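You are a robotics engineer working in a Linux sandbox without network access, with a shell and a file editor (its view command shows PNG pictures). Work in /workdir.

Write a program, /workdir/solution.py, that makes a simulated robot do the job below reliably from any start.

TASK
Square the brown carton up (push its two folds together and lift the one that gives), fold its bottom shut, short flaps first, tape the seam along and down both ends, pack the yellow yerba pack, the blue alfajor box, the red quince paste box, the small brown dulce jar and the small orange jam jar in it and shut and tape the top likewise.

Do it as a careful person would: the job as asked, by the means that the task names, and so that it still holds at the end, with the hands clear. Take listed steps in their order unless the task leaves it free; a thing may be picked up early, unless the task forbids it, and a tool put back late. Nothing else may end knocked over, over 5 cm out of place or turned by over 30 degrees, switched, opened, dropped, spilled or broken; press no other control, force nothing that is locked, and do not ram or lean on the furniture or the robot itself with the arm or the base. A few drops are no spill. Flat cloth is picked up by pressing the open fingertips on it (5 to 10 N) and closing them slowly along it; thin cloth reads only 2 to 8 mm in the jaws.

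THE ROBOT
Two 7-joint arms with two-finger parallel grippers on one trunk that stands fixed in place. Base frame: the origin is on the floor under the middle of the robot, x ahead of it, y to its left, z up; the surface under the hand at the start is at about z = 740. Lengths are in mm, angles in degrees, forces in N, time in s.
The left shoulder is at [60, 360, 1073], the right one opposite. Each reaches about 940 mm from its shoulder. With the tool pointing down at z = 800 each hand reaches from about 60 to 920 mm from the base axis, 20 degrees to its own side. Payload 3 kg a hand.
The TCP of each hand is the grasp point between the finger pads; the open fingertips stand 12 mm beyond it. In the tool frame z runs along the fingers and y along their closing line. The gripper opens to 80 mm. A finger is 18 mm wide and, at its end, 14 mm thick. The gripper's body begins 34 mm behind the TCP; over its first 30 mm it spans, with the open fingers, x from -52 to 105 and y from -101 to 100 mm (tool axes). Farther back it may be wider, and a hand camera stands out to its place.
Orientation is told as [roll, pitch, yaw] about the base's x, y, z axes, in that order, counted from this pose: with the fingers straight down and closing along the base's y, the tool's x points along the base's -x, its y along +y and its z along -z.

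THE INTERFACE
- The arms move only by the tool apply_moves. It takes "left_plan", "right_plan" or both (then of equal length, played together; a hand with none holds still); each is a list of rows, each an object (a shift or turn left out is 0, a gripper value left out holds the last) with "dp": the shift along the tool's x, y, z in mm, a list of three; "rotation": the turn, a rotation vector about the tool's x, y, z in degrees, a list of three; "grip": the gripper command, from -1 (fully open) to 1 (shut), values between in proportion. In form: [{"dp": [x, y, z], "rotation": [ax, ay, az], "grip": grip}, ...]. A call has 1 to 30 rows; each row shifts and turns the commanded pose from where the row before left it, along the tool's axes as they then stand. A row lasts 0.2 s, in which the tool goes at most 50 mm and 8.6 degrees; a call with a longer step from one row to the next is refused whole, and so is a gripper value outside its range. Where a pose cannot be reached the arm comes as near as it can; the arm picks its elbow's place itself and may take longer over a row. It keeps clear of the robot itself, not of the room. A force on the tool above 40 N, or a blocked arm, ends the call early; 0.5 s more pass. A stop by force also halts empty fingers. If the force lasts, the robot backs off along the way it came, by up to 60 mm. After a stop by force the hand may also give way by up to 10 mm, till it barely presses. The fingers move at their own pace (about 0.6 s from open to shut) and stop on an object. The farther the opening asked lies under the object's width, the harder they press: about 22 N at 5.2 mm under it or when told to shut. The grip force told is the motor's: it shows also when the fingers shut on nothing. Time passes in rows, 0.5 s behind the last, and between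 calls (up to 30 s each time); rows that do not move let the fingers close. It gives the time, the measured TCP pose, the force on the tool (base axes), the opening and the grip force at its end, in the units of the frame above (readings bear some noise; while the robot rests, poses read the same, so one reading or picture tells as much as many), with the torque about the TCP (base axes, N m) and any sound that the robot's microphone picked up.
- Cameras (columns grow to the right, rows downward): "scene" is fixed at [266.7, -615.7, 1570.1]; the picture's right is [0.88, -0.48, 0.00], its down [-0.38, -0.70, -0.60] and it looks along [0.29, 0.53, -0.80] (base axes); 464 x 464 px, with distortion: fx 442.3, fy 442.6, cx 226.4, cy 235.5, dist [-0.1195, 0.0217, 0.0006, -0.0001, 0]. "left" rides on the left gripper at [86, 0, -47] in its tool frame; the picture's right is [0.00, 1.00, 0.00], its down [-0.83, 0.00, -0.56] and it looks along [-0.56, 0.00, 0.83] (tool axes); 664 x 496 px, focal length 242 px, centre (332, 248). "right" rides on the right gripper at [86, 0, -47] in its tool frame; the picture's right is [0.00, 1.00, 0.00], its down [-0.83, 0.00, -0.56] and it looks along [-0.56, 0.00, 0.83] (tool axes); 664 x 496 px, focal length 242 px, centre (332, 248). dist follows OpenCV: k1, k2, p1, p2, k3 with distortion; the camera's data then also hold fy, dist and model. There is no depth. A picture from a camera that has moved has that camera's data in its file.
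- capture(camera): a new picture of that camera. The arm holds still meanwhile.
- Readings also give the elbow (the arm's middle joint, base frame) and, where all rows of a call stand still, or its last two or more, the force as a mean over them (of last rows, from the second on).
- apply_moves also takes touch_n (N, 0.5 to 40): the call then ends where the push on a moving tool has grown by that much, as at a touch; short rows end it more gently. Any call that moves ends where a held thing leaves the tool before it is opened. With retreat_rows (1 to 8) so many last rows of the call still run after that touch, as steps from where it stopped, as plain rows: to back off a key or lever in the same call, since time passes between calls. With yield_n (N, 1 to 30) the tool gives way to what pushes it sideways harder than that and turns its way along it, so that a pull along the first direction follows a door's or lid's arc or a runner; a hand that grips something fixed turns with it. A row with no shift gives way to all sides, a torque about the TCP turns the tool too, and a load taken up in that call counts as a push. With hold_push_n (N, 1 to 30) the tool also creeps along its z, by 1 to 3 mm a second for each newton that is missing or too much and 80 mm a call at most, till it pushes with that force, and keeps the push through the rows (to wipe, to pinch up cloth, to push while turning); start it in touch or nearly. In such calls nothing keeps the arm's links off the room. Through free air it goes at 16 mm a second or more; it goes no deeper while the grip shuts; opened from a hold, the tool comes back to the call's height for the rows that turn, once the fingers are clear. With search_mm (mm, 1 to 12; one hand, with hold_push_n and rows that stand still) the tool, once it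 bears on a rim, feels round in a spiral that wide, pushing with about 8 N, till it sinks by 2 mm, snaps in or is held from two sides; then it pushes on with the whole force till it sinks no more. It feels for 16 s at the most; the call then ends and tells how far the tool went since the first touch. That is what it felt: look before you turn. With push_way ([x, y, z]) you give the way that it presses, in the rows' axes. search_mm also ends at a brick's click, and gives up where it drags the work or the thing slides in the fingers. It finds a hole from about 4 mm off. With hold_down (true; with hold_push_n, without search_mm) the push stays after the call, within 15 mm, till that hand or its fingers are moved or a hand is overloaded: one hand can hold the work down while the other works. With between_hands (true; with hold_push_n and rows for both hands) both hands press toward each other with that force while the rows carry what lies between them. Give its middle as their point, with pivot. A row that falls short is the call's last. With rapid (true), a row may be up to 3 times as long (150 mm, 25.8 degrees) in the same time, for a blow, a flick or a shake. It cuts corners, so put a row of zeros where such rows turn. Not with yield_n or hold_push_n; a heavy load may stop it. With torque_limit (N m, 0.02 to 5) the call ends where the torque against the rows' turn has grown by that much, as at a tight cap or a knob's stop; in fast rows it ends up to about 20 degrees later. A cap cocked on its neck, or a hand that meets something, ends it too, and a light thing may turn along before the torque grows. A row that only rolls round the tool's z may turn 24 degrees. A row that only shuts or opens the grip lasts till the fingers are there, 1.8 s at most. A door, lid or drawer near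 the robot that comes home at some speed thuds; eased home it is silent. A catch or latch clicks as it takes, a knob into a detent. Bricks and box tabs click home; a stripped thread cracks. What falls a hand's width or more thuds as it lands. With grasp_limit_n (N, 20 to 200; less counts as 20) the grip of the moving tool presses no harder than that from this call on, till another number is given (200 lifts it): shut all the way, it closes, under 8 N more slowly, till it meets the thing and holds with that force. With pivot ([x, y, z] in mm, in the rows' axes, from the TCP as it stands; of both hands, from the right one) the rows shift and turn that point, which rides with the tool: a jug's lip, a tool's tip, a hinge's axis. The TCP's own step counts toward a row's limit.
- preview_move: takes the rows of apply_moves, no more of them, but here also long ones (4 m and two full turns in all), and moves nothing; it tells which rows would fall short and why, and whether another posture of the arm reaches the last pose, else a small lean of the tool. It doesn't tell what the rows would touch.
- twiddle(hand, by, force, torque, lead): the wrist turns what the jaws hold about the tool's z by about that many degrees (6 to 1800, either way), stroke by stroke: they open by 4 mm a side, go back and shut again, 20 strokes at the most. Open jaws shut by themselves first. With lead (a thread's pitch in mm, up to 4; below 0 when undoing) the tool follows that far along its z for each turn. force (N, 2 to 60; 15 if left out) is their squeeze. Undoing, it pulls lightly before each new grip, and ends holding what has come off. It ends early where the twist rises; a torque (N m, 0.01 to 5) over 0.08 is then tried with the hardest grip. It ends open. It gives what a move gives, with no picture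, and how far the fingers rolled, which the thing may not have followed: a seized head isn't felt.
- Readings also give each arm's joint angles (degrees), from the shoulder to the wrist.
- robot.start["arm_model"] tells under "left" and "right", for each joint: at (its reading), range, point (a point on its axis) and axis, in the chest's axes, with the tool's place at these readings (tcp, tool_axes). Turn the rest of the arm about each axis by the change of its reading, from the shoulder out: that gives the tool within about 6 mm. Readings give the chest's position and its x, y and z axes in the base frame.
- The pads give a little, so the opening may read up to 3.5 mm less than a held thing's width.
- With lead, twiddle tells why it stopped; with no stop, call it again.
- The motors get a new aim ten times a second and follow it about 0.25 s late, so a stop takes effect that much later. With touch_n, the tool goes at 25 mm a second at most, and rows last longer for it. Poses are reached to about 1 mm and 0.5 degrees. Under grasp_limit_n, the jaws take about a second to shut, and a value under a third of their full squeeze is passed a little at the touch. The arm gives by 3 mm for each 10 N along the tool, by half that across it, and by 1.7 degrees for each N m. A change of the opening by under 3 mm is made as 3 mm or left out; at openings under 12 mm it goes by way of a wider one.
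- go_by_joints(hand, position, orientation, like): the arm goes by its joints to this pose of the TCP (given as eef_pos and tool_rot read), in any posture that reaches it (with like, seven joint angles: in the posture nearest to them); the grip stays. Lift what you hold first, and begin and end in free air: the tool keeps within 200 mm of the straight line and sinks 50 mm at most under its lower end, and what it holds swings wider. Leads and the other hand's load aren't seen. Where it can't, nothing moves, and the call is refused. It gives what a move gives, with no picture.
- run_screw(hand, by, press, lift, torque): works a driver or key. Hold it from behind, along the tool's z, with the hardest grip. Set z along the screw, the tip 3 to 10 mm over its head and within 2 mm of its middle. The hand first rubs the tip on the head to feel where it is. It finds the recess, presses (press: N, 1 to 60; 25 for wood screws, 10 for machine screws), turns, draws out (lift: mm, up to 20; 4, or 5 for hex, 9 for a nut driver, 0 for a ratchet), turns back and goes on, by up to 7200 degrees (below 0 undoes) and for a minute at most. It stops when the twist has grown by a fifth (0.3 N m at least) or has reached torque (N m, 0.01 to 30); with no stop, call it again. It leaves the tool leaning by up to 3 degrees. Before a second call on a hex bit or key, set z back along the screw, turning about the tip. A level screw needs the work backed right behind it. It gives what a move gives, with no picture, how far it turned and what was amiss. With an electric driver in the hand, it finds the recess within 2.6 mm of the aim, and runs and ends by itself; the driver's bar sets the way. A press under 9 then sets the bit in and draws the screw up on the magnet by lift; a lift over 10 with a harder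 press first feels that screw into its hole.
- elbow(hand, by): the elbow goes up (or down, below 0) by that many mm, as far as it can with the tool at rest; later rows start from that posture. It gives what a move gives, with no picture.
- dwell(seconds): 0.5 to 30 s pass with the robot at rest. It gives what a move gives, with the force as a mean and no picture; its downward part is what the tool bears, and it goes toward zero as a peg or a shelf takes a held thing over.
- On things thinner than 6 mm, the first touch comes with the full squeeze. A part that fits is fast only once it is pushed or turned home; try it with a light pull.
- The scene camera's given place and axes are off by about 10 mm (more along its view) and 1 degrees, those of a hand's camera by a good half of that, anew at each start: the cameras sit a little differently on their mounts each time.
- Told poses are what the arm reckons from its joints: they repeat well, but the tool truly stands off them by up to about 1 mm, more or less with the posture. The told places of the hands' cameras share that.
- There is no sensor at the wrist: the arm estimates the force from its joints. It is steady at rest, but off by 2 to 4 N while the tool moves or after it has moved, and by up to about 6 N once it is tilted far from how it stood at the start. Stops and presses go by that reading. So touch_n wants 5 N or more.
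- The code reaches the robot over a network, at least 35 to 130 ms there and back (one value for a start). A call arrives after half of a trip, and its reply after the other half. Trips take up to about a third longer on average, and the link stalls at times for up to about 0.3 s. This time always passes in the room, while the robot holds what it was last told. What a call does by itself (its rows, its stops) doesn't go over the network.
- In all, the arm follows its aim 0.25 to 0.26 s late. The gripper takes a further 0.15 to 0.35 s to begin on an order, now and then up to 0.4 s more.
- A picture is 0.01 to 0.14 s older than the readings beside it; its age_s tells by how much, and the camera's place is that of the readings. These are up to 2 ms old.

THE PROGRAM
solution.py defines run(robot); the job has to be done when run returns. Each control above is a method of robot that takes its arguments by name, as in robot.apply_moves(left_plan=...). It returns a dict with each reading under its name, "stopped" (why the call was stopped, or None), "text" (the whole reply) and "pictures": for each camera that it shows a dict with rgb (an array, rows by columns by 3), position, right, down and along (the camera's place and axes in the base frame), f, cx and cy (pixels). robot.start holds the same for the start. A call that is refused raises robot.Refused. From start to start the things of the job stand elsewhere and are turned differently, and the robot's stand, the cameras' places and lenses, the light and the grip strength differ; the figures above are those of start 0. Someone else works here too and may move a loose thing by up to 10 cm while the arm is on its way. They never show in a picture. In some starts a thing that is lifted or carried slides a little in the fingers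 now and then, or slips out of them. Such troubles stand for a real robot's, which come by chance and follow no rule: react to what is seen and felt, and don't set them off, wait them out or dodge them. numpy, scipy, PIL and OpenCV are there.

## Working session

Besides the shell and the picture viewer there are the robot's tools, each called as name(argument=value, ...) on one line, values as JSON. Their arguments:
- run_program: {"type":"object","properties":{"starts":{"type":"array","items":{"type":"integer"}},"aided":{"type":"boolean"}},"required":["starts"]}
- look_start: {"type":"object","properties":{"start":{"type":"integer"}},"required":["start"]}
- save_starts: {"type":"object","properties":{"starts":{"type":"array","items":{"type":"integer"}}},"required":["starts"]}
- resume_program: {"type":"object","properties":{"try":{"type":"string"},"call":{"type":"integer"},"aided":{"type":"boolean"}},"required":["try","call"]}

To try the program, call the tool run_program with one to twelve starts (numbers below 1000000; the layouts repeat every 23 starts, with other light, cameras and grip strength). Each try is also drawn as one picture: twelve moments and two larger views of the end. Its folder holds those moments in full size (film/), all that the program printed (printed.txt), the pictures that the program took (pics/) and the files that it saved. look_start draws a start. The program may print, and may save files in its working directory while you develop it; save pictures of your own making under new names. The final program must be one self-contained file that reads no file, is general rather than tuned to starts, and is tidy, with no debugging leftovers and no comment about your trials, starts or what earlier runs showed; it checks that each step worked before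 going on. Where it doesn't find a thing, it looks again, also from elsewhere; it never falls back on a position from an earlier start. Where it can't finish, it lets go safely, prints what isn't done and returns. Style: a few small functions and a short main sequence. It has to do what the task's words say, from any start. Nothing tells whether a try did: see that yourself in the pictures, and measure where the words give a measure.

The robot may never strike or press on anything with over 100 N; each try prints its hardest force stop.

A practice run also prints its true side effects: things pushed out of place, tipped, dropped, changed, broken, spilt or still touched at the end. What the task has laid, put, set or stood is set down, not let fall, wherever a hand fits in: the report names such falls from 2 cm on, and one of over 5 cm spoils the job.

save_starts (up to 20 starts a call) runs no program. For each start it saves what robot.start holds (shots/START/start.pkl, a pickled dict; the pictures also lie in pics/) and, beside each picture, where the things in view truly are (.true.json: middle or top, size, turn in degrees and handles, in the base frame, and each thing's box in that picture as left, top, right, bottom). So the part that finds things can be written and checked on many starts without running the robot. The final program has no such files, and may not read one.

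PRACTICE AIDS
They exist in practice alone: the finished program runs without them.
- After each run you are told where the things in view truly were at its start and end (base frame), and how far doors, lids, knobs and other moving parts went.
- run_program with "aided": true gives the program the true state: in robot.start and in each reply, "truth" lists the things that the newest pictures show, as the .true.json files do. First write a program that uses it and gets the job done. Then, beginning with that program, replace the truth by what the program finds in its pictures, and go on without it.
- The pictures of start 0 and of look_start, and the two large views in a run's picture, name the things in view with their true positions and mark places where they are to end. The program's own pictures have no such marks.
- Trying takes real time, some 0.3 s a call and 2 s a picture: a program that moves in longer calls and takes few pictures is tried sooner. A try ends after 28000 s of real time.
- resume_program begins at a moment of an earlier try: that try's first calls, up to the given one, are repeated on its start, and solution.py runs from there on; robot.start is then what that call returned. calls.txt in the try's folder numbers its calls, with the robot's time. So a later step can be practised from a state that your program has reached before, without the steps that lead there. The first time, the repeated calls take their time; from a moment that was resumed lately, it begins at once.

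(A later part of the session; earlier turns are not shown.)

run_program(starts=[2016,2006,3014,3007,3010,3002,3009,3019], aided=true)

```text
start 2016: the program ran to its end; ended at 1983 s after 1307 calls; force stops 0; side effects: none; picture: runs/108_start2016/film.png
truly, at the start (base frame, mm): brown carton middle [577.0, -167.0, 742.0], turned -92.0 degrees; yellow yerba pack middle [550.0, 122.0, 775.0], turned 83.0 degrees; brown carton inside top [532.0, -165.0, 823.0], turned -92.0 degrees; blue alfajor box middle [459.0, 133.0, 771.0], turned 83.0 degrees; red quince paste box middle [684.0, 106.0, 767.0], turned 83.0 degrees; small brown dulce jar middle [618.0, 61.0, 779.0], turned 83.0 degrees; small orange jam jar middle [631.0, 165.0, 779.0], turned 83.0 degrees; green parts tray middle [563.0, 120.0, 746.0], turned 83.0 degrees; brown carton back wall middle [572.0, -327.0, 751.0], turned to 178.0 degrees (shut 90.0, open 0.0); brown carton back top flap middle [663.0, -329.0, 751.0], turned to 0.0 degrees (shut 90.0, open 0.0); brown carton back bottom flap middle [481.0, -324.0, 751.0], turned to 0.0 degrees (shut 90.0, open 0.0); carton leaflet middle [865.0, -348.0, 873.0], turned -100.0 degrees; brown carton front top flap middle [668.0, -169.0, 742.0], turned to 0.0 degrees (shut 90.0, open 0.0); red tape gun middle [538.0, -606.0, 769.0], turned -17.0 degrees; brown carton front bottom flap middle [485.0, -164.0, 742.0], turned to 0.0 degrees (shut 90.0, open 0.0); brown carton left wall middle [578.0, -127.0, 748.0], turned to 2.0 degrees (shut 90.0, open 0.0)
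truly, at the end (base frame, mm): brown carton middle [500.0, -95.0, 792.0], turned 33.0 degrees; brown carton left top flap middle [479.0, -205.0, 839.0], turned to 90.0 degrees (shut 90.0, open 0.0); brown carton right top flap middle [617.0, -118.0, 839.0], turned to 90.0 degrees (shut 90.0, open 0.0); brown carton back top flap middle [573.0, -194.0, 843.0], turned to 90.2 degrees (shut 90.0, open 0.0); brown carton front top flap middle [523.0, -129.0, 843.0], turned to 90.3 degrees (shut 90.0, open 0.0); brown carton left wall middle [446.0, -229.0, 792.0], turned to 87.6 degrees (shut 90.0, open 0.0); brown carton right wall middle [650.0, -94.0, 792.0], turned to 87.6 degrees (shut 90.0, open 0.0); green parts tray middle [563.0, 120.0, 746.0], turned 83.0 degrees; brown carton back wall middle [596.0, -228.0, 792.0], turned to 92.4 degrees (shut 90.0, open 0.0); red tape gun middle [540.0, -606.0, 769.0], turned -16.0 degrees
truly, parts that move: brown carton back wall turns from 90 (shut) to 0 (open) degrees: 178 at the start, 45.9 to 178 on the way, 92.4 at the end; brown carton back top flap turns from 90 (shut) to 0 (open) degrees: 0 at the start, -66.4 to 90.2 on the way, 90.2 at the end; brown carton back bottom flap turns from 90 (shut) to 0 (open) degrees: 0 at the start, 0 to 90.2 on the way, 90 at the end; brown carton front top flap turns from 90 (shut) to 0 (open) degrees: 0 at the start, -64.8 to 90.3 on the way, 90.3 at the end; brown carton front bottom flap turns from 90 (shut) to 0 (open) degrees: 0 at the start, -0.2 to 90.3 on the way, 90 at the end; brown carton left wall turns from 90 (shut) to 0 (open) degrees: 2 at the start, 2 to 134.1 on the way, 87.6 at the end; brown carton left top flap turns from 90 (shut) to 0 (open) degrees: 0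 at the start, 0 to 99.3 on the way, 90 at the end; brown carton right wall turns from 90 (shut) to 0 (open) degrees: 2 at the start, 2 to 90.2 on the way, 87.6 at the end
Trying to tape the bottom: dropped on purpose.
Trying to pack the quince box: toppled on purpose.
Trying to pack the dulce jar: toppled on purpose.
Trying to pack the dulce jar: stopped in row 7 (left hand): the held thing left the tool; the commanded pose is now the measured one.
Trying to pack the jam jar: toppled on purpose.
all done 1307 2196

start 2006: the program ran to its end; ended at 1768 s after 1173 calls; force stops 0; side effects: none; picture: runs/108_start2006/film.png
truly, at the start (base frame, mm): brown carton middle [598.0, -124.0, 742.0], turned -78.0 degrees; yellow yerba pack middle [677.0, 216.0, 775.0], turned -106.0 degrees; brown carton inside top [555.0, -134.0, 823.0], turned -78.0 degrees; blue alfajor box middle [766.0, 191.0, 771.0], turned -106.0 degrees; red quince paste box middle [547.0, 252.0, 767.0], turned -106.0 degrees; small brown dulce jar middle [619.0, 286.0, 779.0], turned -106.0 degrees; small orange jam jar middle [591.0, 186.0, 779.0], turned -106.0 degrees; green parts tray middle [664.0, 219.0, 746.0], turned -106.0 degrees; brown carton front bottom flap middle [509.0, -143.0, 742.0], turned to 0.0 degrees (shut 90.0, open 0.0); brown carton left bottom flap middle [505.0, -103.0, 748.0], turned to 0.0 degrees (shut 90.0, open 0.0); brown carton back bottom flap middle [542.0, -300.0, 751.0], turned to 0.0 degrees (shut 90.0, open 0.0); brown carton left wall middle [590.0, -85.0, 748.0], turned to 2.0 degrees (shut 90.0, open 0.0); brown carton back wall middle [632.0, -281.0, 751.0], turned to 178.0 degrees (shut 90.0, open 0.0); brown carton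 front top flap middle [688.0, -105.0, 742.0], turned to 0.0 degrees (shut 90.0, open 0.0); brown carton left top flap middle [676.0, -67.0, 748.0], turned to 0.0 degrees (shut 90.0, open 0.0); brown carton back top flap middle [721.0, -262.0, 751.0], turned to 0.0 degrees (shut 90.0, open 0.0)
truly, at the end (base frame, mm): brown carton middle [534.0, -120.0, 792.0], turned 26.0 degrees; brown carton right top flap middle [646.0, -158.0, 839.0], turned to 89.8 degrees (shut 90.0, open 0.0); brown carton left top flap middle [498.0, -226.0, 839.0], turned to 89.8 degrees (shut 90.0, open 0.0); brown carton front top flap middle [551.0, -157.0, 843.0], turned to 90.1 degrees (shut 90.0, open 0.0); brown carton back top flap middle [593.0, -228.0, 843.0], turned to 90.1 degrees (shut 90.0, open 0.0); brown carton right wall middle [682.0, -139.0, 792.0], turned to 87.6 degrees (shut 90.0, open 0.0); brown carton left wall middle [463.0, -246.0, 792.0], turned to 87.6 degrees (shut 90.0, open 0.0); brown carton back wall middle [611.0, -265.0, 792.0], turned to 92.4 degrees (shut 90.0, open 0.0); green parts tray middle [664.0, 219.0, 746.0], turned -106.0 degrees; red tape gun middle [670.0, -530.0, 769.0], turned -2.0 degrees
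truly, parts that move: brown carton front bottom flap turns from 90 (shut) to 0 (open) degrees: 0 at the start, 0 to 90.1 on the way, 90 at the end; brown carton left bottom flap turns from 90 (shut) to 0 (open) degrees: 0 at the start, 0 to 165 on the way, 89.7 at the end; brown carton back bottom flap turns from 90 (shut) to 0 (open) degrees: 0 at the start, 0 to 90 on the way, 90 at the end; brown carton left wall turns from 90 (shut) to 0 (open) degrees: 2 at the start, 2 to 134.3 on the way, 87.6 at the end; brown carton back wall turns from 90 (shut) to 0 (open) degrees: 178 at the start, 45.7 to 178 on the way, 92.4 at the end; brown carton front top flap turns from 90 (shut) to 0 (open) degrees: 0 at the start, -64.8 to 90.1 on the way, 90.1 at the end; brown carton left top flap turns from 90 (shut) to 0 (open) degrees: 0 at the start, -1.3 to 99.8 on the way, 89.8 at the end; brown carton back top flap turns from 90 (shut) to 0 (open) degrees: 0 at the start, -66.1 to 90.1 on the way, 90.1 at the end
Trying to tape the bottom: dropped on purpose.
Trying to pack the quince box: toppled on purpose.
Trying to pack the dulce jar: toppled on purpose.
Trying to pack the jam jar: toppled on purpose.
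all done 1173 2097

start 3014: the program ran to its end; ended at 1962 s after 1263 calls; force stops 0; side effects: none; picture: runs/108_start3014/film.png
truly, at the start (base frame, mm): yellow yerba pack middle [738.0, 192.0, 775.0], turned 65.0 degrees; brown carton inside top [706.0, -156.0, 823.0], turned -112.0 degrees; blue alfajor box middle [654.0, 231.0, 771.0], turned 65.0 degrees; red quince paste box middle [860.0, 136.0, 767.0], turned 65.0 degrees; small brown dulce jar middle [784.0, 114.0, 779.0], turned 65.0 degrees; small orange jam jar middle [828.0, 208.0, 779.0], turned 65.0 degrees; dessert plate middle [540.0, 878.0, 875.0], turned 0.0 degrees; alfajor middle [570.0, 878.0, 889.0], turned 0.0 degrees; brown carton back bottom flap middle [603.0, -287.0, 751.0], turned to 0.0 degrees (shut 90.0, open 0.0); brown carton front bottom flap middle [663.0, -138.0, 742.0], turned to 0.0 degrees (shut 90.0, open 0.0); brown carton left bottom flap middle [681.0, -103.0, 748.0], turned to 0.0 degrees (shut 90.0, open 0.0); brown carton back wall middle [688.0, -321.0, 751.0], turned to 178.0 degrees (shut 90.0, open 0.0); brown carton left wall middle [762.0, -135.0, 748.0], turned to 2.0 degrees (shut 90.0, open 0.0); brown carton back top flap middle [773.0, -355.0, 751.0], turned to 0.0 degrees (shut 90.0, open 0.0); brown carton front top flap middle [832.0, -206.0, 742.0], turned to 0.0 degrees (shut 90.0, open 0.0); brown carton left top flap middle [843.0, -168.0, 748.0], turned to 0.0 degrees (shut 90.0, open 0.0)
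truly, at the end (base frame, mm): brown carton middle [559.0, -101.0, 792.0], turned 22.0 degrees; brown carton left top flap middle [517.0, -204.0, 839.0], turned to 89.7 degrees (shut 90.0, open 0.0); brown carton right top flap middle [668.0, -146.0, 839.0], turned to 89.7 degrees (shut 90.0, open 0.0); brown carton back top flap middle [611.0, -212.0, 843.0], turned to 90.0 degrees (shut 90.0, open 0.0); brown carton front top flap middle [574.0, -138.0, 843.0], turned to 90.0 degrees (shut 90.0, open 0.0); brown carton left wall middle [480.0, -221.0, 792.0], turned to 87.6 degrees (shut 90.0, open 0.0); brown carton right wall middle [705.0, -129.0, 792.0], turned to 87.6 degrees (shut 90.0, open 0.0); brown carton back wall middle [626.0, -250.0, 792.0], turned to 92.4 degrees (shut 90.0, open 0.0); green parts tray middle [750.0, 187.0, 746.0], turned 65.0 degrees; red tape gun middle [686.0, -586.0, 769.0], turned 11.0 degrees
truly, parts that move: brown carton back bottom flap turns from 90 (shut) to 0 (open) degrees: 0 at the start, 0 to 90.2 on the way, 90 at the end; brown carton front bottom flap turns from 90 (shut) to 0 (open) degrees: 0 at the start, -0.3 to 90.3 on the way, 90 at the end; brown carton left bottom flap turns from 90 (shut) to 0 (open) degrees: 0 at the start, 0 to 164.3 on the way, 89.7 at the end; brown carton back wall turns from 90 (shut) to 0 (open) degrees: 178 at the start, 46 to 178 on the way, 92.4 at the end; brown carton left wall turns from 90 (shut) to 0 (open) degrees: 2 at the start, 2 to 134 on the way, 87.6 at the end; brown carton back top flap turns from 90 (shut) to 0 (open) degrees: 0 at the start, -66.5 to 90 on the way, 90 at the end; brown carton front top flap turns from 90 (shut) to 0 (open) degrees: 0 at the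 start, -64.7 to 90 on the way, 90 at the end; brown carton left top flap turns from 90 (shut) to 0 (open) degrees: 0 at the start, 0 to 98.3 on the way, 89.7 at the end
Trying to tape the bottom: dropped on purpose.
Trying to tape the bottom: an arm fell short of its aim.
Trying to tape the bottom: an arm fell short of its aim.
Trying to tape the bottom: an arm fell short of its aim.
Trying to tape the bottom: an arm fell short of its aim.
Trying to pack the quince box: toppled on purpose.
Trying to pack the dulce jar: toppled on purpose.
Trying to pack the jam jar: toppled on purpose.
all done 1263 2268

start 3007: the program ran to its end; ended at 1705 s after 1169 calls; force stops 0; side effects: none; picture: runs/108_start3007/film.png
truly, at the start (base frame, mm): brown carton middle [474.0, -175.0, 742.0], turned -94.0 degrees; yellow yerba pack middle [486.0, 148.0, 775.0], turned 109.0 degrees; brown carton inside top [429.0, -172.0, 823.0], turned -94.0 degrees; blue alfajor box middle [399.0, 118.0, 771.0], turned 109.0 degrees; red quince paste box middle [614.0, 192.0, 767.0], turned 109.0 degrees; small brown dulce jar middle [574.0, 123.0, 779.0], turned 109.0 degrees; small orange jam jar middle [540.0, 221.0, 779.0], turned 109.0 degrees; brown carton back wall middle [463.0, -335.0, 751.0], turned to 178.0 degrees (shut 90.0, open 0.0); brown carton back top flap middle [555.0, -341.0, 751.0], turned to 0.0 degrees (shut 90.0, open 0.0); brown carton back bottom flap middle [372.0, -329.0, 751.0], turned to 0.0 degrees (shut 90.0, open 0.0); brown carton right wall middle [461.0, -375.0, 745.0], turned to 2.0 degrees (shut 90.0, open 0.0); brown carton left wall middle [476.0, -135.0, 748.0], turned to 2.0 degrees (shut 90.0, open 0.0);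 green parts tray middle [499.0, 152.0, 746.0], turned 109.0 degrees; carton leaflet middle [724.0, -236.0, 873.0], turned -89.0 degrees; brown carton front top flap middle [565.0, -181.0, 742.0], turned to 0.0 degrees (shut 90.0, open 0.0); brown carton front bottom flap middle [383.0, -169.0, 742.0], turned to 0.0 degrees (shut 90.0, open 0.0)
truly, at the end (base frame, mm): brown carton middle [383.0, -91.0, 792.0], turned 49.0 degrees; brown carton right top flap middle [501.0, -82.0, 839.0], turned to 90.0 degrees (shut 90.0, open 0.0); brown carton left top flap middle [392.0, -203.0, 839.0], turned to 90.0 degrees (shut 90.0, open 0.0); brown carton right wall middle [526.0, -51.0, 792.0], turned to 87.6 degrees (shut 90.0, open 0.0); brown carton left wall middle [366.0, -234.0, 792.0], turned to 87.6 degrees (shut 90.0, open 0.0); brown carton front top flap middle [413.0, -118.0, 843.0], turned to 90.3 degrees (shut 90.0, open 0.0); brown carton back top flap middle [479.0, -167.0, 843.0], turned to 90.2 degrees (shut 90.0, open 0.0); green parts tray middle [499.0, 152.0, 746.0], turned 109.0 degrees; brown carton back wall middle [510.0, -194.0, 792.0], turned to 92.4 degrees (shut 90.0, open 0.0); red tape gun middle [400.0, -556.0, 769.0], turned -16.0 degrees; carton leaflet middle [724.0, -236.0, 873.0], turned -89.0 degrees
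truly, parts that move: brown carton back wall turns from 90 (shut) to 0 (open) degrees: 178 at the start, 45.9 to 178 on the way, 92.4 at the end; brown carton back top flap turns from 90 (shut) to 0 (open) degrees: 0 at the start, -67.6 to 90.2 on the way, 90.2 at the end; brown carton back bottom flap turns from 90 (shut) to 0 (open) degrees: 0 at the start, 0 to 90.3 on the way, 90 at the end; brown carton right wall turns from 90 (shut) to 0 (open) degrees: 2 at the start, 2 to 134.1 on the way, 87.6 at the end; brown carton left wall turns from 90 (shut) to 0 (open) degrees: 2 at the start, 2 to 134.1 on the way, 87.6 at the end; brown carton front top flap turns from 90 (shut) to 0 (open) degrees: 0 at the start, -65.4 to 90.3 on the way, 90.3 at the end; brown carton front bottom flap turns from 90 (shut) to 0 (open) degrees: 0 at the start, 0 to 90.3 on the way, 90 at the end; brown carton right top flap turns from 90 (shut) to 0 (open) degrees: -0 at the start, -1.5 to 90 on the way, 90 at the end
Trying to tape the bottom: dropped on purpose.
Trying to pack the quince box: toppled on purpose.
Trying to pack the dulce jar: toppled on purpose.
Trying to pack the jam jar: toppled on purpose.
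all done 1169 1972

start 3010: the program ran to its end; ended at 459 s after 292 calls; force stops 0; side effects: none; picture: runs/108_start3010/film.png
truly, at the start (base frame, mm): brown carton middle [617.0, -158.0, 742.0], turned -88.0 degrees; yellow yerba pack middle [669.0, 173.0, 775.0], turned 56.0 degrees; brown carton inside top [572.0, -160.0, 823.0], turned -88.0 degrees; blue alfajor box middle [592.0, 224.0, 771.0], turned 56.0 degrees; red quince paste box middle [780.0, 97.0, 767.0], turned 56.0 degrees; small brown dulce jar middle [702.0, 87.0, 779.0], turned 56.0 degrees; small orange jam jar middle [760.0, 174.0, 779.0], turned 56.0 degrees; brown carton back bottom flap middle [532.0, -321.0, 751.0], turned to 0.0 degrees (shut 90.0, open 0.0); brown carton back wall middle [623.0, -318.0, 751.0], turned to 178.0 degrees (shut 90.0, open 0.0); brown carton front bottom flap middle [525.0, -162.0, 742.0], turned to 0.0 degrees (shut 90.0, open 0.0); brown carton left bottom flap middle [528.0, -121.0, 748.0], turned to 0.0 degrees (shut 90.0, open 0.0); brown carton left wall middle [615.0, -118.0, 748.0], turned to 2.0 degrees (shut 90.0, open 0.0); brown carton back top flap middle [715.0, -314.0, 751.0], turned to 0.0 degrees (shut 90.0, open 0.0); brown carton front top flap middle [708.0, -154.0, 742.0], turned to 0.0 degrees (shut 90.0, open 0.0); green parts tray middle [679.0, 165.0, 746.0], turned 56.0 degrees; brown carton left top flap middle [702.0, -114.0, 748.0], turned to 0.0 degrees (shut 90.0, open 0.0)
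truly, at the end (base frame, mm): brown carton middle [509.0, -95.0, 871.0], turned -148.0 degrees; yellow yerba pack middle [669.0, 173.0, 775.0], turned 56.0 degrees; brown carton inside top [553.0, -164.0, 916.0], turned -148.0 degrees; blue alfajor box middle [592.0, 224.0, 771.0], turned 56.0 degrees; red quince paste box middle [780.0, 97.0, 767.0], turned 56.0 degrees; small brown dulce jar middle [702.0, 87.0, 779.0], turned 56.0 degrees; small orange jam jar middle [760.0, 174.0, 779.0], turned 56.0 degrees; brown carton front bottom flap middle [531.0, -129.0, 922.0], turned to 90.3 degrees (shut 90.0, open 0.0); brown carton left bottom flap middle [618.0, -121.0, 918.0], turned to 90.7 degrees (shut 90.0, open 0.0); red tape gun middle [696.0, -627.0, 769.0], turned 132.0 degrees; brown carton back bottom flap middle [569.0, -202.0, 922.0], turned to 90.2 degrees (shut 90.0, open 0.0); brown carton right bottom flap middle [482.0, -210.0, 918.0], turned to 90.6 degrees (shut 90.0, open 0.0); brown carton left wall middle [653.0, -101.0, 871.0], turned to 87.6 degrees (shut 90.0, open 0.0); brown carton back wall middle [591.0, -237.0, 871.0], turned to 92.4 degrees (shut 90.0, open 0.0); brown carton right wall middle [447.0, -231.0, 871.0], turned to 87.6 degrees (shut 90.0, open 0.0); brown carton left top flap middle [653.0, -101.0, 784.0], turned to 0.0 degrees (shut 90.0, open 0.0)
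truly, parts that move: brown carton back bottom flap turns from 90 (shut) to 0 (open) degrees: 0 at the start, 0 to 90.2 on the way, 90.2 at the end; brown carton back wall turns from 90 (shut) to 0 (open) degrees: 178 at the start, 45.8 to 178 on the way, 92.4 at the end; brown carton front bottom flap turns from 90 (shut) to 0 (open) degrees: 0 at the start, 0 to 90.3 on the way, 90.3 at the end; brown carton left bottom flap turns from 90 (shut) to 0 (open) degrees: 0 at the start, 0 to 164.8 on the way, 90.7 at the end; brown carton left wall turns from 90 (shut) to 0 (open) degrees: 2 at the start, 2 to 134.2 on the way, 87.6 at the end; brown carton back top flap turns from 90 (shut) to 0 (open) degrees: 0 at the start, -0.1 to 0.9 on the way, -0 at the end; brown carton front top flap turns from 90 (shut) to 0 (open) degrees: 0 at the start, 0 to 1.9 on the way, 1.7 at the end; brown carton left top flap turns from 90 (shut) to 0 (open) degrees: 0 at the start, 0 to 0 on the way, 0 at the end
Trying to tape the bottom: dropped on purpose.
Trying to tape the bottom: an arm fell short of its aim.
Trying to tape the bottom: an arm fell short of its aim.
Trying to tape the bottom: an arm fell short of its aim.
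Trying to tape the bottom: an arm fell short of its aim.
Trying to tape the bottom: an arm fell short of its aim.
Trying to tape the bottom: an arm fell short of its aim.
failed at tape the bottom 289 Trouble('gave up')

start 3002: the program ran to its end; ended at 453 s after 296 calls; force stops 0; side effects: none; picture: runs/108_start3002/film.png
truly, at the start (base frame, mm): brown carton middle [560.0, -135.0, 742.0], turned -90.0 degrees; yellow yerba pack middle [735.0, 174.0, 775.0], turned 170.0 degrees; brown carton inside top [515.0, -135.0, 823.0], turned -90.0 degrees; blue alfajor box middle [718.0, 84.0, 771.0], turned 170.0 degrees; red quince paste box middle [759.0, 307.0, 767.0], turned 170.0 degrees; small brown dulce jar middle [799.0, 239.0, 779.0], turned 170.0 degrees; small orange jam jar middle [697.0, 257.0, 779.0], turned 170.0 degrees; brown carton left wall middle [560.0, -95.0, 748.0], turned to 2.0 degrees (shut 90.0, open 0.0); brown carton left bottom flap middle [473.0, -95.0, 748.0], turned to 0.0 degrees (shut 90.0, open 0.0); brown carton front bottom flap middle [469.0, -135.0, 742.0], turned to 0.0 degrees (shut 90.0, open 0.0); brown carton left top flap middle [647.0, -95.0, 748.0], turned to 0.0 degrees (shut 90.0, open 0.0); brown carton front top flap middle [651.0, -135.0, 742.0], turned to 0.0 degrees (shut 90.0, open 0.0); brown carton back wall middle [560.0, -295.0, 751.0], turned to 178.0 degrees (shut 90.0, open 0.0); brown carton back bottom flap middle [469.0, -295.0, 751.0], turned to 0.0 degrees (shut 90.0, open 0.0); brown carton back top flap middle [651.0, -295.0, 751.0], turned to 0.0 degrees (shut 90.0, open 0.0); green parts tray middle [737.0, 187.0, 746.0], turned 170.0 degrees
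truly, at the end (base frame, mm): brown carton middle [501.0, -87.0, 871.0], turned -145.0 degrees; yellow yerba pack middle [735.0, 174.0, 775.0], turned 170.0 degrees; brown carton inside top [548.0, -154.0, 916.0], turned -145.0 degrees; blue alfajor box middle [718.0, 84.0, 771.0], turned 170.0 degrees; red quince paste box middle [759.0, 307.0, 767.0], turned 170.0 degrees; small brown dulce jar middle [799.0, 239.0, 779.0], turned 170.0 degrees; small orange jam jar middle [697.0, 257.0, 779.0], turned 170.0 degrees; brown carton front bottom flap middle [524.0, -120.0, 922.0], turned to 90.3 degrees (shut 90.0, open 0.0); brown carton left bottom flap middle [611.0, -108.0, 918.0], turned to 90.0 degrees (shut 90.0, open 0.0); brown carton back bottom flap middle [566.0, -191.0, 922.0], turned to 90.2 degrees (shut 90.0, open 0.0); brown carton right bottom flap middle [480.0, -203.0, 918.0], turned to 90.0 degrees (shut 90.0, open 0.0); red tape gun middle [731.0, -608.0, 769.0], turned 108.0 degrees; brown carton left wall middle [645.0, -86.0, 871.0], turned to 87.6 degrees (shut 90.0, open 0.0); brown carton back wall middle [589.0, -224.0, 871.0], turned to 92.4 degrees (shut 90.0, open 0.0); brown carton right wall middle [445.0, -225.0, 871.0], turned to 87.6 degrees (shut 90.0, open 0.0); brown carton front top flap middle [501.0, -87.0, 780.0], turned to 1.3 degrees (shut 90.0, open 0.0)
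truly, parts that move: brown carton left wall turns from 90 (shut) to 0 (open) degrees: 2 at the start, 2 to 134.3 on the way, 87.6 at the end; brown carton left bottom flap turns from 90 (shut) to 0 (open) degrees: 0 at the start, 0 to 164.8 on the way, 90 at the end; brown carton front bottom flap turns from 90 (shut) to 0 (open) degrees: 0 at the start, 0 to 90.3 on the way, 90.3 at the end; brown carton left top flap turns from 90 (shut) to 0 (open) degrees: 0 at the start, 0 to 0 on the way, 0 at the end; brown carton front top flap turns from 90 (shut) to 0 (open) degrees: 0 at the start, 0 to 2.2 on the way, 1.3 at the end; brown carton back wall turns from 90 (shut) to 0 (open) degrees: 178 at the start, 45.7 to 178 on the way, 92.4 at the end; brown carton back bottom flap turns from 90 (shut) to 0 (open) degrees: 0 at the start, 0 to 90.3 on the way, 90.2 at the end; brown carton back top flap turns from 90 (shut) to 0 (open) degrees: 0 at the start, -0.6 to 1.1 on the way, 1.1 at the end
Trying to tape the bottom: dropped on purpose.
Trying to tape the bottom: an arm fell short of its aim.
Trying to tape the bottom: an arm fell short of its aim.
Trying to tape the bottom: an arm fell short of its aim.
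Trying to tape the bottom: an arm fell short of its aim.
Trying to tape the bottom: an arm fell short of its aim.
Trying to tape the bottom: an arm fell short of its aim.
failed at tape the bottom 293 Trouble('gave up')

start 3009: the program ran to its end; ended at 1745 s after 1223 calls; force stops 0; side effects: none; picture: runs/108_start3009/film.png
truly, at the start (base frame, mm): brown carton middle [651.0, -203.0, 742.0], turned -90.0 degrees; yellow yerba pack middle [669.0, 169.0, 775.0], turned 13.0 degrees; brown carton inside top [606.0, -203.0, 823.0], turned -90.0 degrees; blue alfajor box middle [648.0, 258.0, 771.0], turned 13.0 degrees; red quince paste box middle [700.0, 37.0, 767.0], turned 13.0 degrees; small brown dulce jar middle [636.0, 83.0, 779.0], turned 13.0 degrees; small orange jam jar middle [737.0, 108.0, 779.0], turned 13.0 degrees; brown carton back bottom flap middle [561.0, -363.0, 751.0], turned to 0.0 degrees (shut 90.0, open 0.0); brown carton back wall middle [652.0, -363.0, 751.0], turned to 178.0 degrees (shut 90.0, open 0.0); brown carton front bottom flap middle [560.0, -204.0, 742.0], turned to 0.0 degrees (shut 90.0, open 0.0); brown carton left bottom flap middle [563.0, -163.0, 748.0], turned to 0.0 degrees (shut 90.0, open 0.0); brown carton back top flap middle [744.0, -362.0, 751.0], turned to 0.0 degrees (shut 90.0, open 0.0); brown carton left wall middle [651.0, -163.0, 748.0], turned to 2.0 degrees (shut 90.0, open 0.0); green parts tray middle [672.0, 156.0, 746.0], turned 13.0 degrees; brown carton front top flap middle [742.0, -202.0, 742.0], turned to 0.0 degrees (shut 90.0, open 0.0); brown carton left top flap middle [738.0, -162.0, 748.0], turned to 0.0 degrees (shut 90.0, open 0.0)
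truly, at the end (base frame, mm): brown carton middle [514.0, -111.0, 792.0], turned 30.0 degrees; brown carton right top flap middle [628.0, -142.0, 839.0], turned to 89.8 degrees (shut 90.0, open 0.0); brown carton left top flap middle [486.0, -219.0, 839.0], turned to 89.8 degrees (shut 90.0, open 0.0); brown carton front top flap middle [534.0, -146.0, 843.0], turned to 90.1 degrees (shut 90.0, open 0.0); brown carton back top flap middle [580.0, -215.0, 843.0], turned to 90.1 degrees (shut 90.0, open 0.0); brown carton right wall middle [663.0, -121.0, 792.0], turned to 87.6 degrees (shut 90.0, open 0.0); brown carton left wall middle [451.0, -241.0, 792.0], turned to 87.6 degrees (shut 90.0, open 0.0); brown carton back wall middle [600.0, -250.0, 792.0], turned to 92.4 degrees (shut 90.0, open 0.0); green parts tray middle [672.0, 156.0, 746.0], turned 13.0 degrees; red tape gun middle [630.0, -583.0, 769.0], turned 0.0 degrees
truly, parts that move: brown carton back bottom flap turns from 90 (shut) to 0 (open) degrees: 0 at the start, 0 to 90.2 on the way, 90 at the end; brown carton back wall turns from 90 (shut) to 0 (open) degrees: 178 at the start, 45.7 to 178 on the way, 92.4 at the end; brown carton front bottom flap turns from 90 (shut) to 0 (open) degrees: 0 at the start, 0 to 90.3 on the way, 90 at the end; brown carton left bottom flap turns from 90 (shut) to 0 (open) degrees: 0 at the start, 0 to 165.1 on the way, 89.7 at the end; brown carton back top flap turns from 90 (shut) to 0 (open) degrees: 0 at the start, -66.7 to 90.1 on the way, 90.1 at the end; brown carton left wall turns from 90 (shut) to 0 (open) degrees: 2 at the start, 2 to 134.3 on the way, 87.6 at the end; brown carton front top flap turns from 90 (shut) to 0 (open) degrees: 0 at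 the start, -65.1 to 90.1 on the way, 90.1 at the end; brown carton left top flap turns from 90 (shut) to 0 (open) degrees: 0 at the start, 0 to 100.2 on the way, 89.8 at the end
Trying to tape the bottom: dropped on purpose.
Trying to tape the bottom: an arm fell short of its aim.
Trying to tape the bottom: an arm fell short of its aim.
Trying to pack the quince box: toppled on purpose.
Trying to pack the dulce jar: toppled on purpose.
Trying to pack the jam jar: toppled on purpose.
all done 1223 2021

start 3019: the program ran to its end; ended at 1763 s after 1182 calls; force stops 0; side effects: none; picture: runs/108_start3019/film.png
truly, at the start (base frame, mm): brown carton middle [606.0, -113.0, 742.0], turned -103.0 degrees; yellow yerba pack middle [654.0, 174.0, 775.0], turned 95.0 degrees; brown carton inside top [563.0, -103.0, 823.0], turned -103.0 degrees; blue alfajor box middle [562.0, 166.0, 771.0], turned 95.0 degrees; red quince paste box middle [789.0, 186.0, 767.0], turned 95.0 degrees; small brown dulce jar middle [733.0, 129.0, 779.0], turned 95.0 degrees; small orange jam jar middle [724.0, 232.0, 779.0], turned 95.0 degrees; brown carton back wall middle [570.0, -269.0, 751.0], turned to 178.0 degrees (shut 90.0, open 0.0); brown carton back bottom flap middle [481.0, -248.0, 751.0], turned to 0.0 degrees (shut 90.0, open 0.0); green parts tray middle [667.0, 175.0, 746.0], turned 95.0 degrees; brown carton back top flap middle [659.0, -290.0, 751.0], turned to 0.0 degrees (shut 90.0, open 0.0); brown carton left wall middle [616.0, -74.0, 748.0], turned to 2.0 degrees (shut 90.0, open 0.0); brown carton front bottom flap middle [518.0, -93.0, 742.0], turned to 0.0 degrees (shut 90.0, open 0.0); brown carton front top flap middle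 [695.0, -134.0, 742.0], turned to 0.0 degrees (shut 90.0, open 0.0); brown carton left bottom flap middle [530.0, -55.0, 748.0], turned to 0.0 degrees (shut 90.0, open 0.0); brown carton left top flap middle [701.0, -94.0, 748.0], turned to 0.0 degrees (shut 90.0, open 0.0)
truly, at the end (base frame, mm): brown carton middle [478.0, -70.0, 792.0], turned 36.0 degrees; brown carton right top flap middle [596.0, -88.0, 839.0], turned to 89.8 degrees (shut 90.0, open 0.0); brown carton left top flap middle [463.0, -181.0, 839.0], turned to 89.8 degrees (shut 90.0, open 0.0); brown carton front top flap middle [502.0, -103.0, 843.0], turned to 90.1 degrees (shut 90.0, open 0.0); brown carton right wall middle [628.0, -62.0, 792.0], turned to 87.6 degrees (shut 90.0, open 0.0); brown carton left wall middle [431.0, -207.0, 792.0], turned to 87.6 degrees (shut 90.0, open 0.0); brown carton back top flap middle [556.0, -166.0, 843.0], turned to 90.1 degrees (shut 90.0, open 0.0); brown carton back wall middle [580.0, -198.0, 792.0], turned to 92.4 degrees (shut 90.0, open 0.0); green parts tray middle [667.0, 175.0, 746.0], turned 95.0 degrees; red tape gun middle [594.0, -529.0, 769.0], turned 15.0 degrees; carton leaflet middle [959.0, -42.0, 873.0], turned -87.0 degrees
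truly, parts that move: brown carton back wall turns from 90 (shut) to 0 (open) degrees: 178 at the start, 45.9 to 178 on the way, 92.4 at the end; brown carton back bottom flap turns from 90 (shut) to 0 (open) degrees: 0 at the start, 0 to 90.3 on the way, 90 at the end; brown carton back top flap turns from 90 (shut) to 0 (open) degrees: 0 at the start, -66.4 to 90.1 on the way, 90.1 at the end; brown carton left wall turns from 90 (shut) to 0 (open) degrees: 2 at the start, 2 to 134.1 on the way, 87.6 at the end; brown carton front bottom flap turns from 90 (shut) to 0 (open) degrees: 0 at the start, -0.1 to 90.3 on the way, 90 at the end; brown carton front top flap turns from 90 (shut) to 0 (open) degrees: 0 at the start, -65 to 90.2 on the way, 90.1 at the end; brown carton left bottom flap turns from 90 (shut) to 0 (open) degrees: 0 at the start, 0 to 165.1 on the way, 89.7 at the end; brown carton left top flap turns from 90 (shut) to 0 (open) degrees: 0 at the start, -0.1 to 99.4 on the way, 89.8 at the end
Trying to tape the bottom: dropped on purpose.
Trying to pack the quince box: toppled on purpose.
Trying to pack the dulce jar: toppled on purpose.
Trying to pack the jam jar: toppled on purpose.
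all done 1182 2056
```

```bash
cd /workdir/runs; for s in 3010 3002 3014; do echo == $s; awk '/^DROP/{p=1} p' 108_start$s/log.txt | grep -v "^  " | cut -c1-330 | head -9; done; awk '/^DROP/{p=1} p' 108_start3010/log.txt | head -16 | cut -c1-150
```

```text
== 3010
DROP -262.04714916667086
OBJ 252 dropped tape gun [696.0, -627.0, 769.0] 132.0 0 [740.0, 798.0] age 0
RETRY 252 dropped on purpose
TROUBLE ['right hand out of reach, approached as far as the arm can: row 4 (row 4: the arm is stretched; short by 8.0 mm and 0.0 degrees)'] [44. 22. -1. 93.  0. 65. 75.] [ -26.   68.    2.   25.    6.  104. -155.] [[153.0, 249.0], [153.0, 249.0]]
TROUBLE ['right hand out of reach, approached as far as the arm can: row 2 (row 2: the arm is stretched; short by 13.0 mm and 0.0 degrees)'] [44. 21. -1. 91.  0. 68. 75.] [ -26.   66.    4.   26.    5.  105. -154.] [[153.0, 249.0], [153.0, 249.0]]
TROUBLE ['right hand out of reach, approached as far as the arm can: row 1 (row 1: the arm is stretched; short by 8.0 mm and 0.0 degrees)'] [44. 21. -1. 89.  0. 70. 75.] [ -27.   65.    4.   26.    5.  105. -154.] [[153.0, 250.0], [153.0, 250.0]]
TROUBLE ['right hand out of reach, approached as far as the arm can: row 1 (row 1: the arm is stretched; short by 8.0 mm and 0.0 degrees)'] [44. 20. -1. 87.  0. 73. 75.] [ -26.   67.    4.   23.    5.  106. -154.] [[153.0, 252.0], [153.0, 252.0]]
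TROUBLE ['right hand out of reach, approached as far as the arm can: row 2 (row 2: the arm is stretched; short by 15.0 mm and 0.0 degrees)'] [44. 20. -1. 84.  0. 76. 75.] [ -27.   65.    4.   25.    5.  107. -154.] [[153.0, 253.0], [153.0, 253.0]]
TROUBLE ['right hand out of reach, approached as far as the arm can: row 1 (row 1: the arm is stretched; short by 8.0 mm and 0.0 degrees)'] [44. 20. -1. 81.  0. 79. 75.] [ -27.   64.    4.   25.    5.  107. -154.] [[153.0, 258.0], [153.0, 258.0]]
== 3002
DROP -249.5107450906035
OBJ 250 dropped tape gun [731.0, -608.0, 769.0] 108.0 0 [740.0, 798.0] age 0
RETRY 250 dropped on purpose
TROUBLE ['right hand out of reach, approached as far as the arm can: row 5 (row 5: the arm is stretched; short by 15.0 mm and 0.0 degrees)'] [40. 20.  3. 96. -1. 64. 77.] [ -29.   67.   10.   27.    5.   99. -130.] [[153.0, 262.0], [153.0, 262.0]]
TROUBLE ['right hand out of reach, approached as far as the arm can: row 2 (row 2: the arm is stretched; short by 14.0 mm and 0.0 degrees)'] [40. 19.  3. 95. -1. 66. 77.] [ -31.   63.   13.   32.    3.   98. -129.] [[153.0, 267.0], [153.0, 267.0]]
TROUBLE ['right hand out of reach, approached as far as the arm can: row 2 (row 2: the arm is stretched; short by 13.0 mm and 0.0 degrees)'] [40. 18.  3. 93. -1. 69. 77.] [ -30.   64.   13.   26.    3.  102. -129.] [[153.0, 263.0], [153.0, 263.0]]
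TROUBLE ['right hand out of reach, approached as far as the arm can: row 2 (row 2: the arm is stretched; short by 12.0 mm and 0.0 degrees)'] [40. 18.  3. 90. -1. 72. 77.] [ -30.   65.   14.   24.    3.  104. -129.] [[153.0, 263.0], [153.0, 263.0]]
TROUBLE ['right hand out of reach, approached as far as the arm can: row 2 (row 2: the arm is stretched; short by 11.0 mm and 0.0 degrees)'] [40. 17.  3. 88. -1. 75. 77.] [ -30.   62.   14.   27.    3.  103. -129.] [[153.0, 265.0], [153.0, 265.0]]
TROUBLE [] [40. 17.  3. 85. -1. 78. 77.] [ -30.   62.   14.   26.    2.  105. -128.] [[153.0, 266.0], [153.0, 266.0]]
== 3014
DROP -261.25513091846113
OBJ 282 dropped tape gun [751.0, -604.0, 769.0] 92.0 0 [740.0, 798.0] age 0
RETRY 282 dropped on purpose
TROUBLE ['right hand out of reach, approached as far as the arm can: row 6 (row 6: the arm is stretched; short by 15.0 mm and 0.0 degrees)'] [40. 32.  0. 77. -0. 70. 60.] [ -31.   65.   14.   29.    3.   98. -124.] [[153.0, 283.0], [153.0, 283.0]]
TROUBLE ['right hand out of reach, approached as far as the arm can: row 2 (row 2: the arm is stretched; short by 7.0 mm and 0.0 degrees)'] [40. 32.  0. 75. -0. 73. 60.] [ -31.   65.   15.   26.    2.  100. -124.] [[153.0, 286.0], [153.0, 286.0]]
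TROUBLE ['right hand out of reach, approached as far as the arm can: row 2 (row 2: the arm is stretched; short by 11.0 mm and 0.0 degrees)'] [40. 31.  0. 73. -0. 76. 60.] [ -32.   62.   16.   28.    2.  100. -124.] [[153.0, 291.0], [153.0, 291.0]]
TROUBLE ['right hand out of reach, approached as far as the arm can: row 2 (row 2: the arm is stretched; short by 10.0 mm and 0.0 degrees)'] [40. 31.  0. 70. -0. 79. 60.] [ -31.   63.   16.   25.    2.  103. -123.] [[153.0, 291.0], [153.0, 291.0]]
F 331 carton [ 596. -166.   20.] [86. 86. 85. 82.] [0.82] err [-0.1 -0.3] 0.6 Bb90 Bf90 Bl90 Br90 Tb1 Tf2 Tl0 Tr-0 w88
F 337 carton [ 596. -166.   21.] [86. 86. 85. 83.] [0.83] err [ 0.2 -0.6] 0.3 Bb90 Bf90 Bl90 Br90 Tb1 Tf2 Tl0 Tr-0 w88
DROP -262.04714916667086
OBJ 252 dropped tape gun [696.0, -627.0, 769.0] 132.0 0 [740.0, 798.0] age 0
RETRY 252 dropped on purpose
  253 dwell  [0,-2,0] [-2,1,-2] 80.0 0.0 
  254 apply [44,23,-1,94,0,62,74] l [0,-2,0] [-2,1,-2] 80.0 0.0 
  255 apply [44,22,-1,93,0,65,75] l [0,-1,-2] [-2,1,-2] 80.0 0.0 
  256 apply [-26,62,1,46,7,90,-156] r [0,-1,-1] [-2,1,-2] 80.0 35.0 
  257 apply [-26,62,1,46,7,90,-156] r [0,-1,-2] [-2,1,-2] 80.0 45.0 
  258 apply [-26,65,1,37,7,95,-156] r [0,-2,-1] [-2,0,-3] 80.0 45.0 
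  259 apply [44,22,-1,93,0,65,75] l [-1,-2,-1] [-2,0,-3] 80.0 45.0 
  260 apply [-26,68,2,25,6,104,-155] r [-1,-2,-1] [-1,0,-4] 80.0 45.0 
TROUBLE ['right hand out of reach, approached as far as the arm can: row 4 (row 4: the arm is stretched; short by 8.0 mm and 0.0 degrees)'] [44. 22. -
  261 dwell  [-1,-2,0] [-2,0,-3] 80.0 45.0 
  262 apply [44,22,-1,93,0,65,75] l [-1,-2,-1] [-2,0,-3] 80.0 45.0 
  263 apply [44,21,-1,91,0,68,75] l [-1,-1,-2] [-2,0,-3] 80.0 45.0 
  264 apply [-26,67,2,25,6,104,-155] r [-1,-2,-2] [-2,0,-3] 80.0 55.0 
```

```bash
cd /workdir/dev && wc -l src/* && cat src/a_base.py
```

```text
    455 src/a_base.py
    235 src/b_cam.py
     87 src/c_things.py
    182 src/d_scene.py
    272 src/e_plans.py
    564 src/f_steps.py
      2 src/mk.sh
      0 src/old
    122 src/x_dev.py
   1919 totalwc: src/old: Is a directory
```

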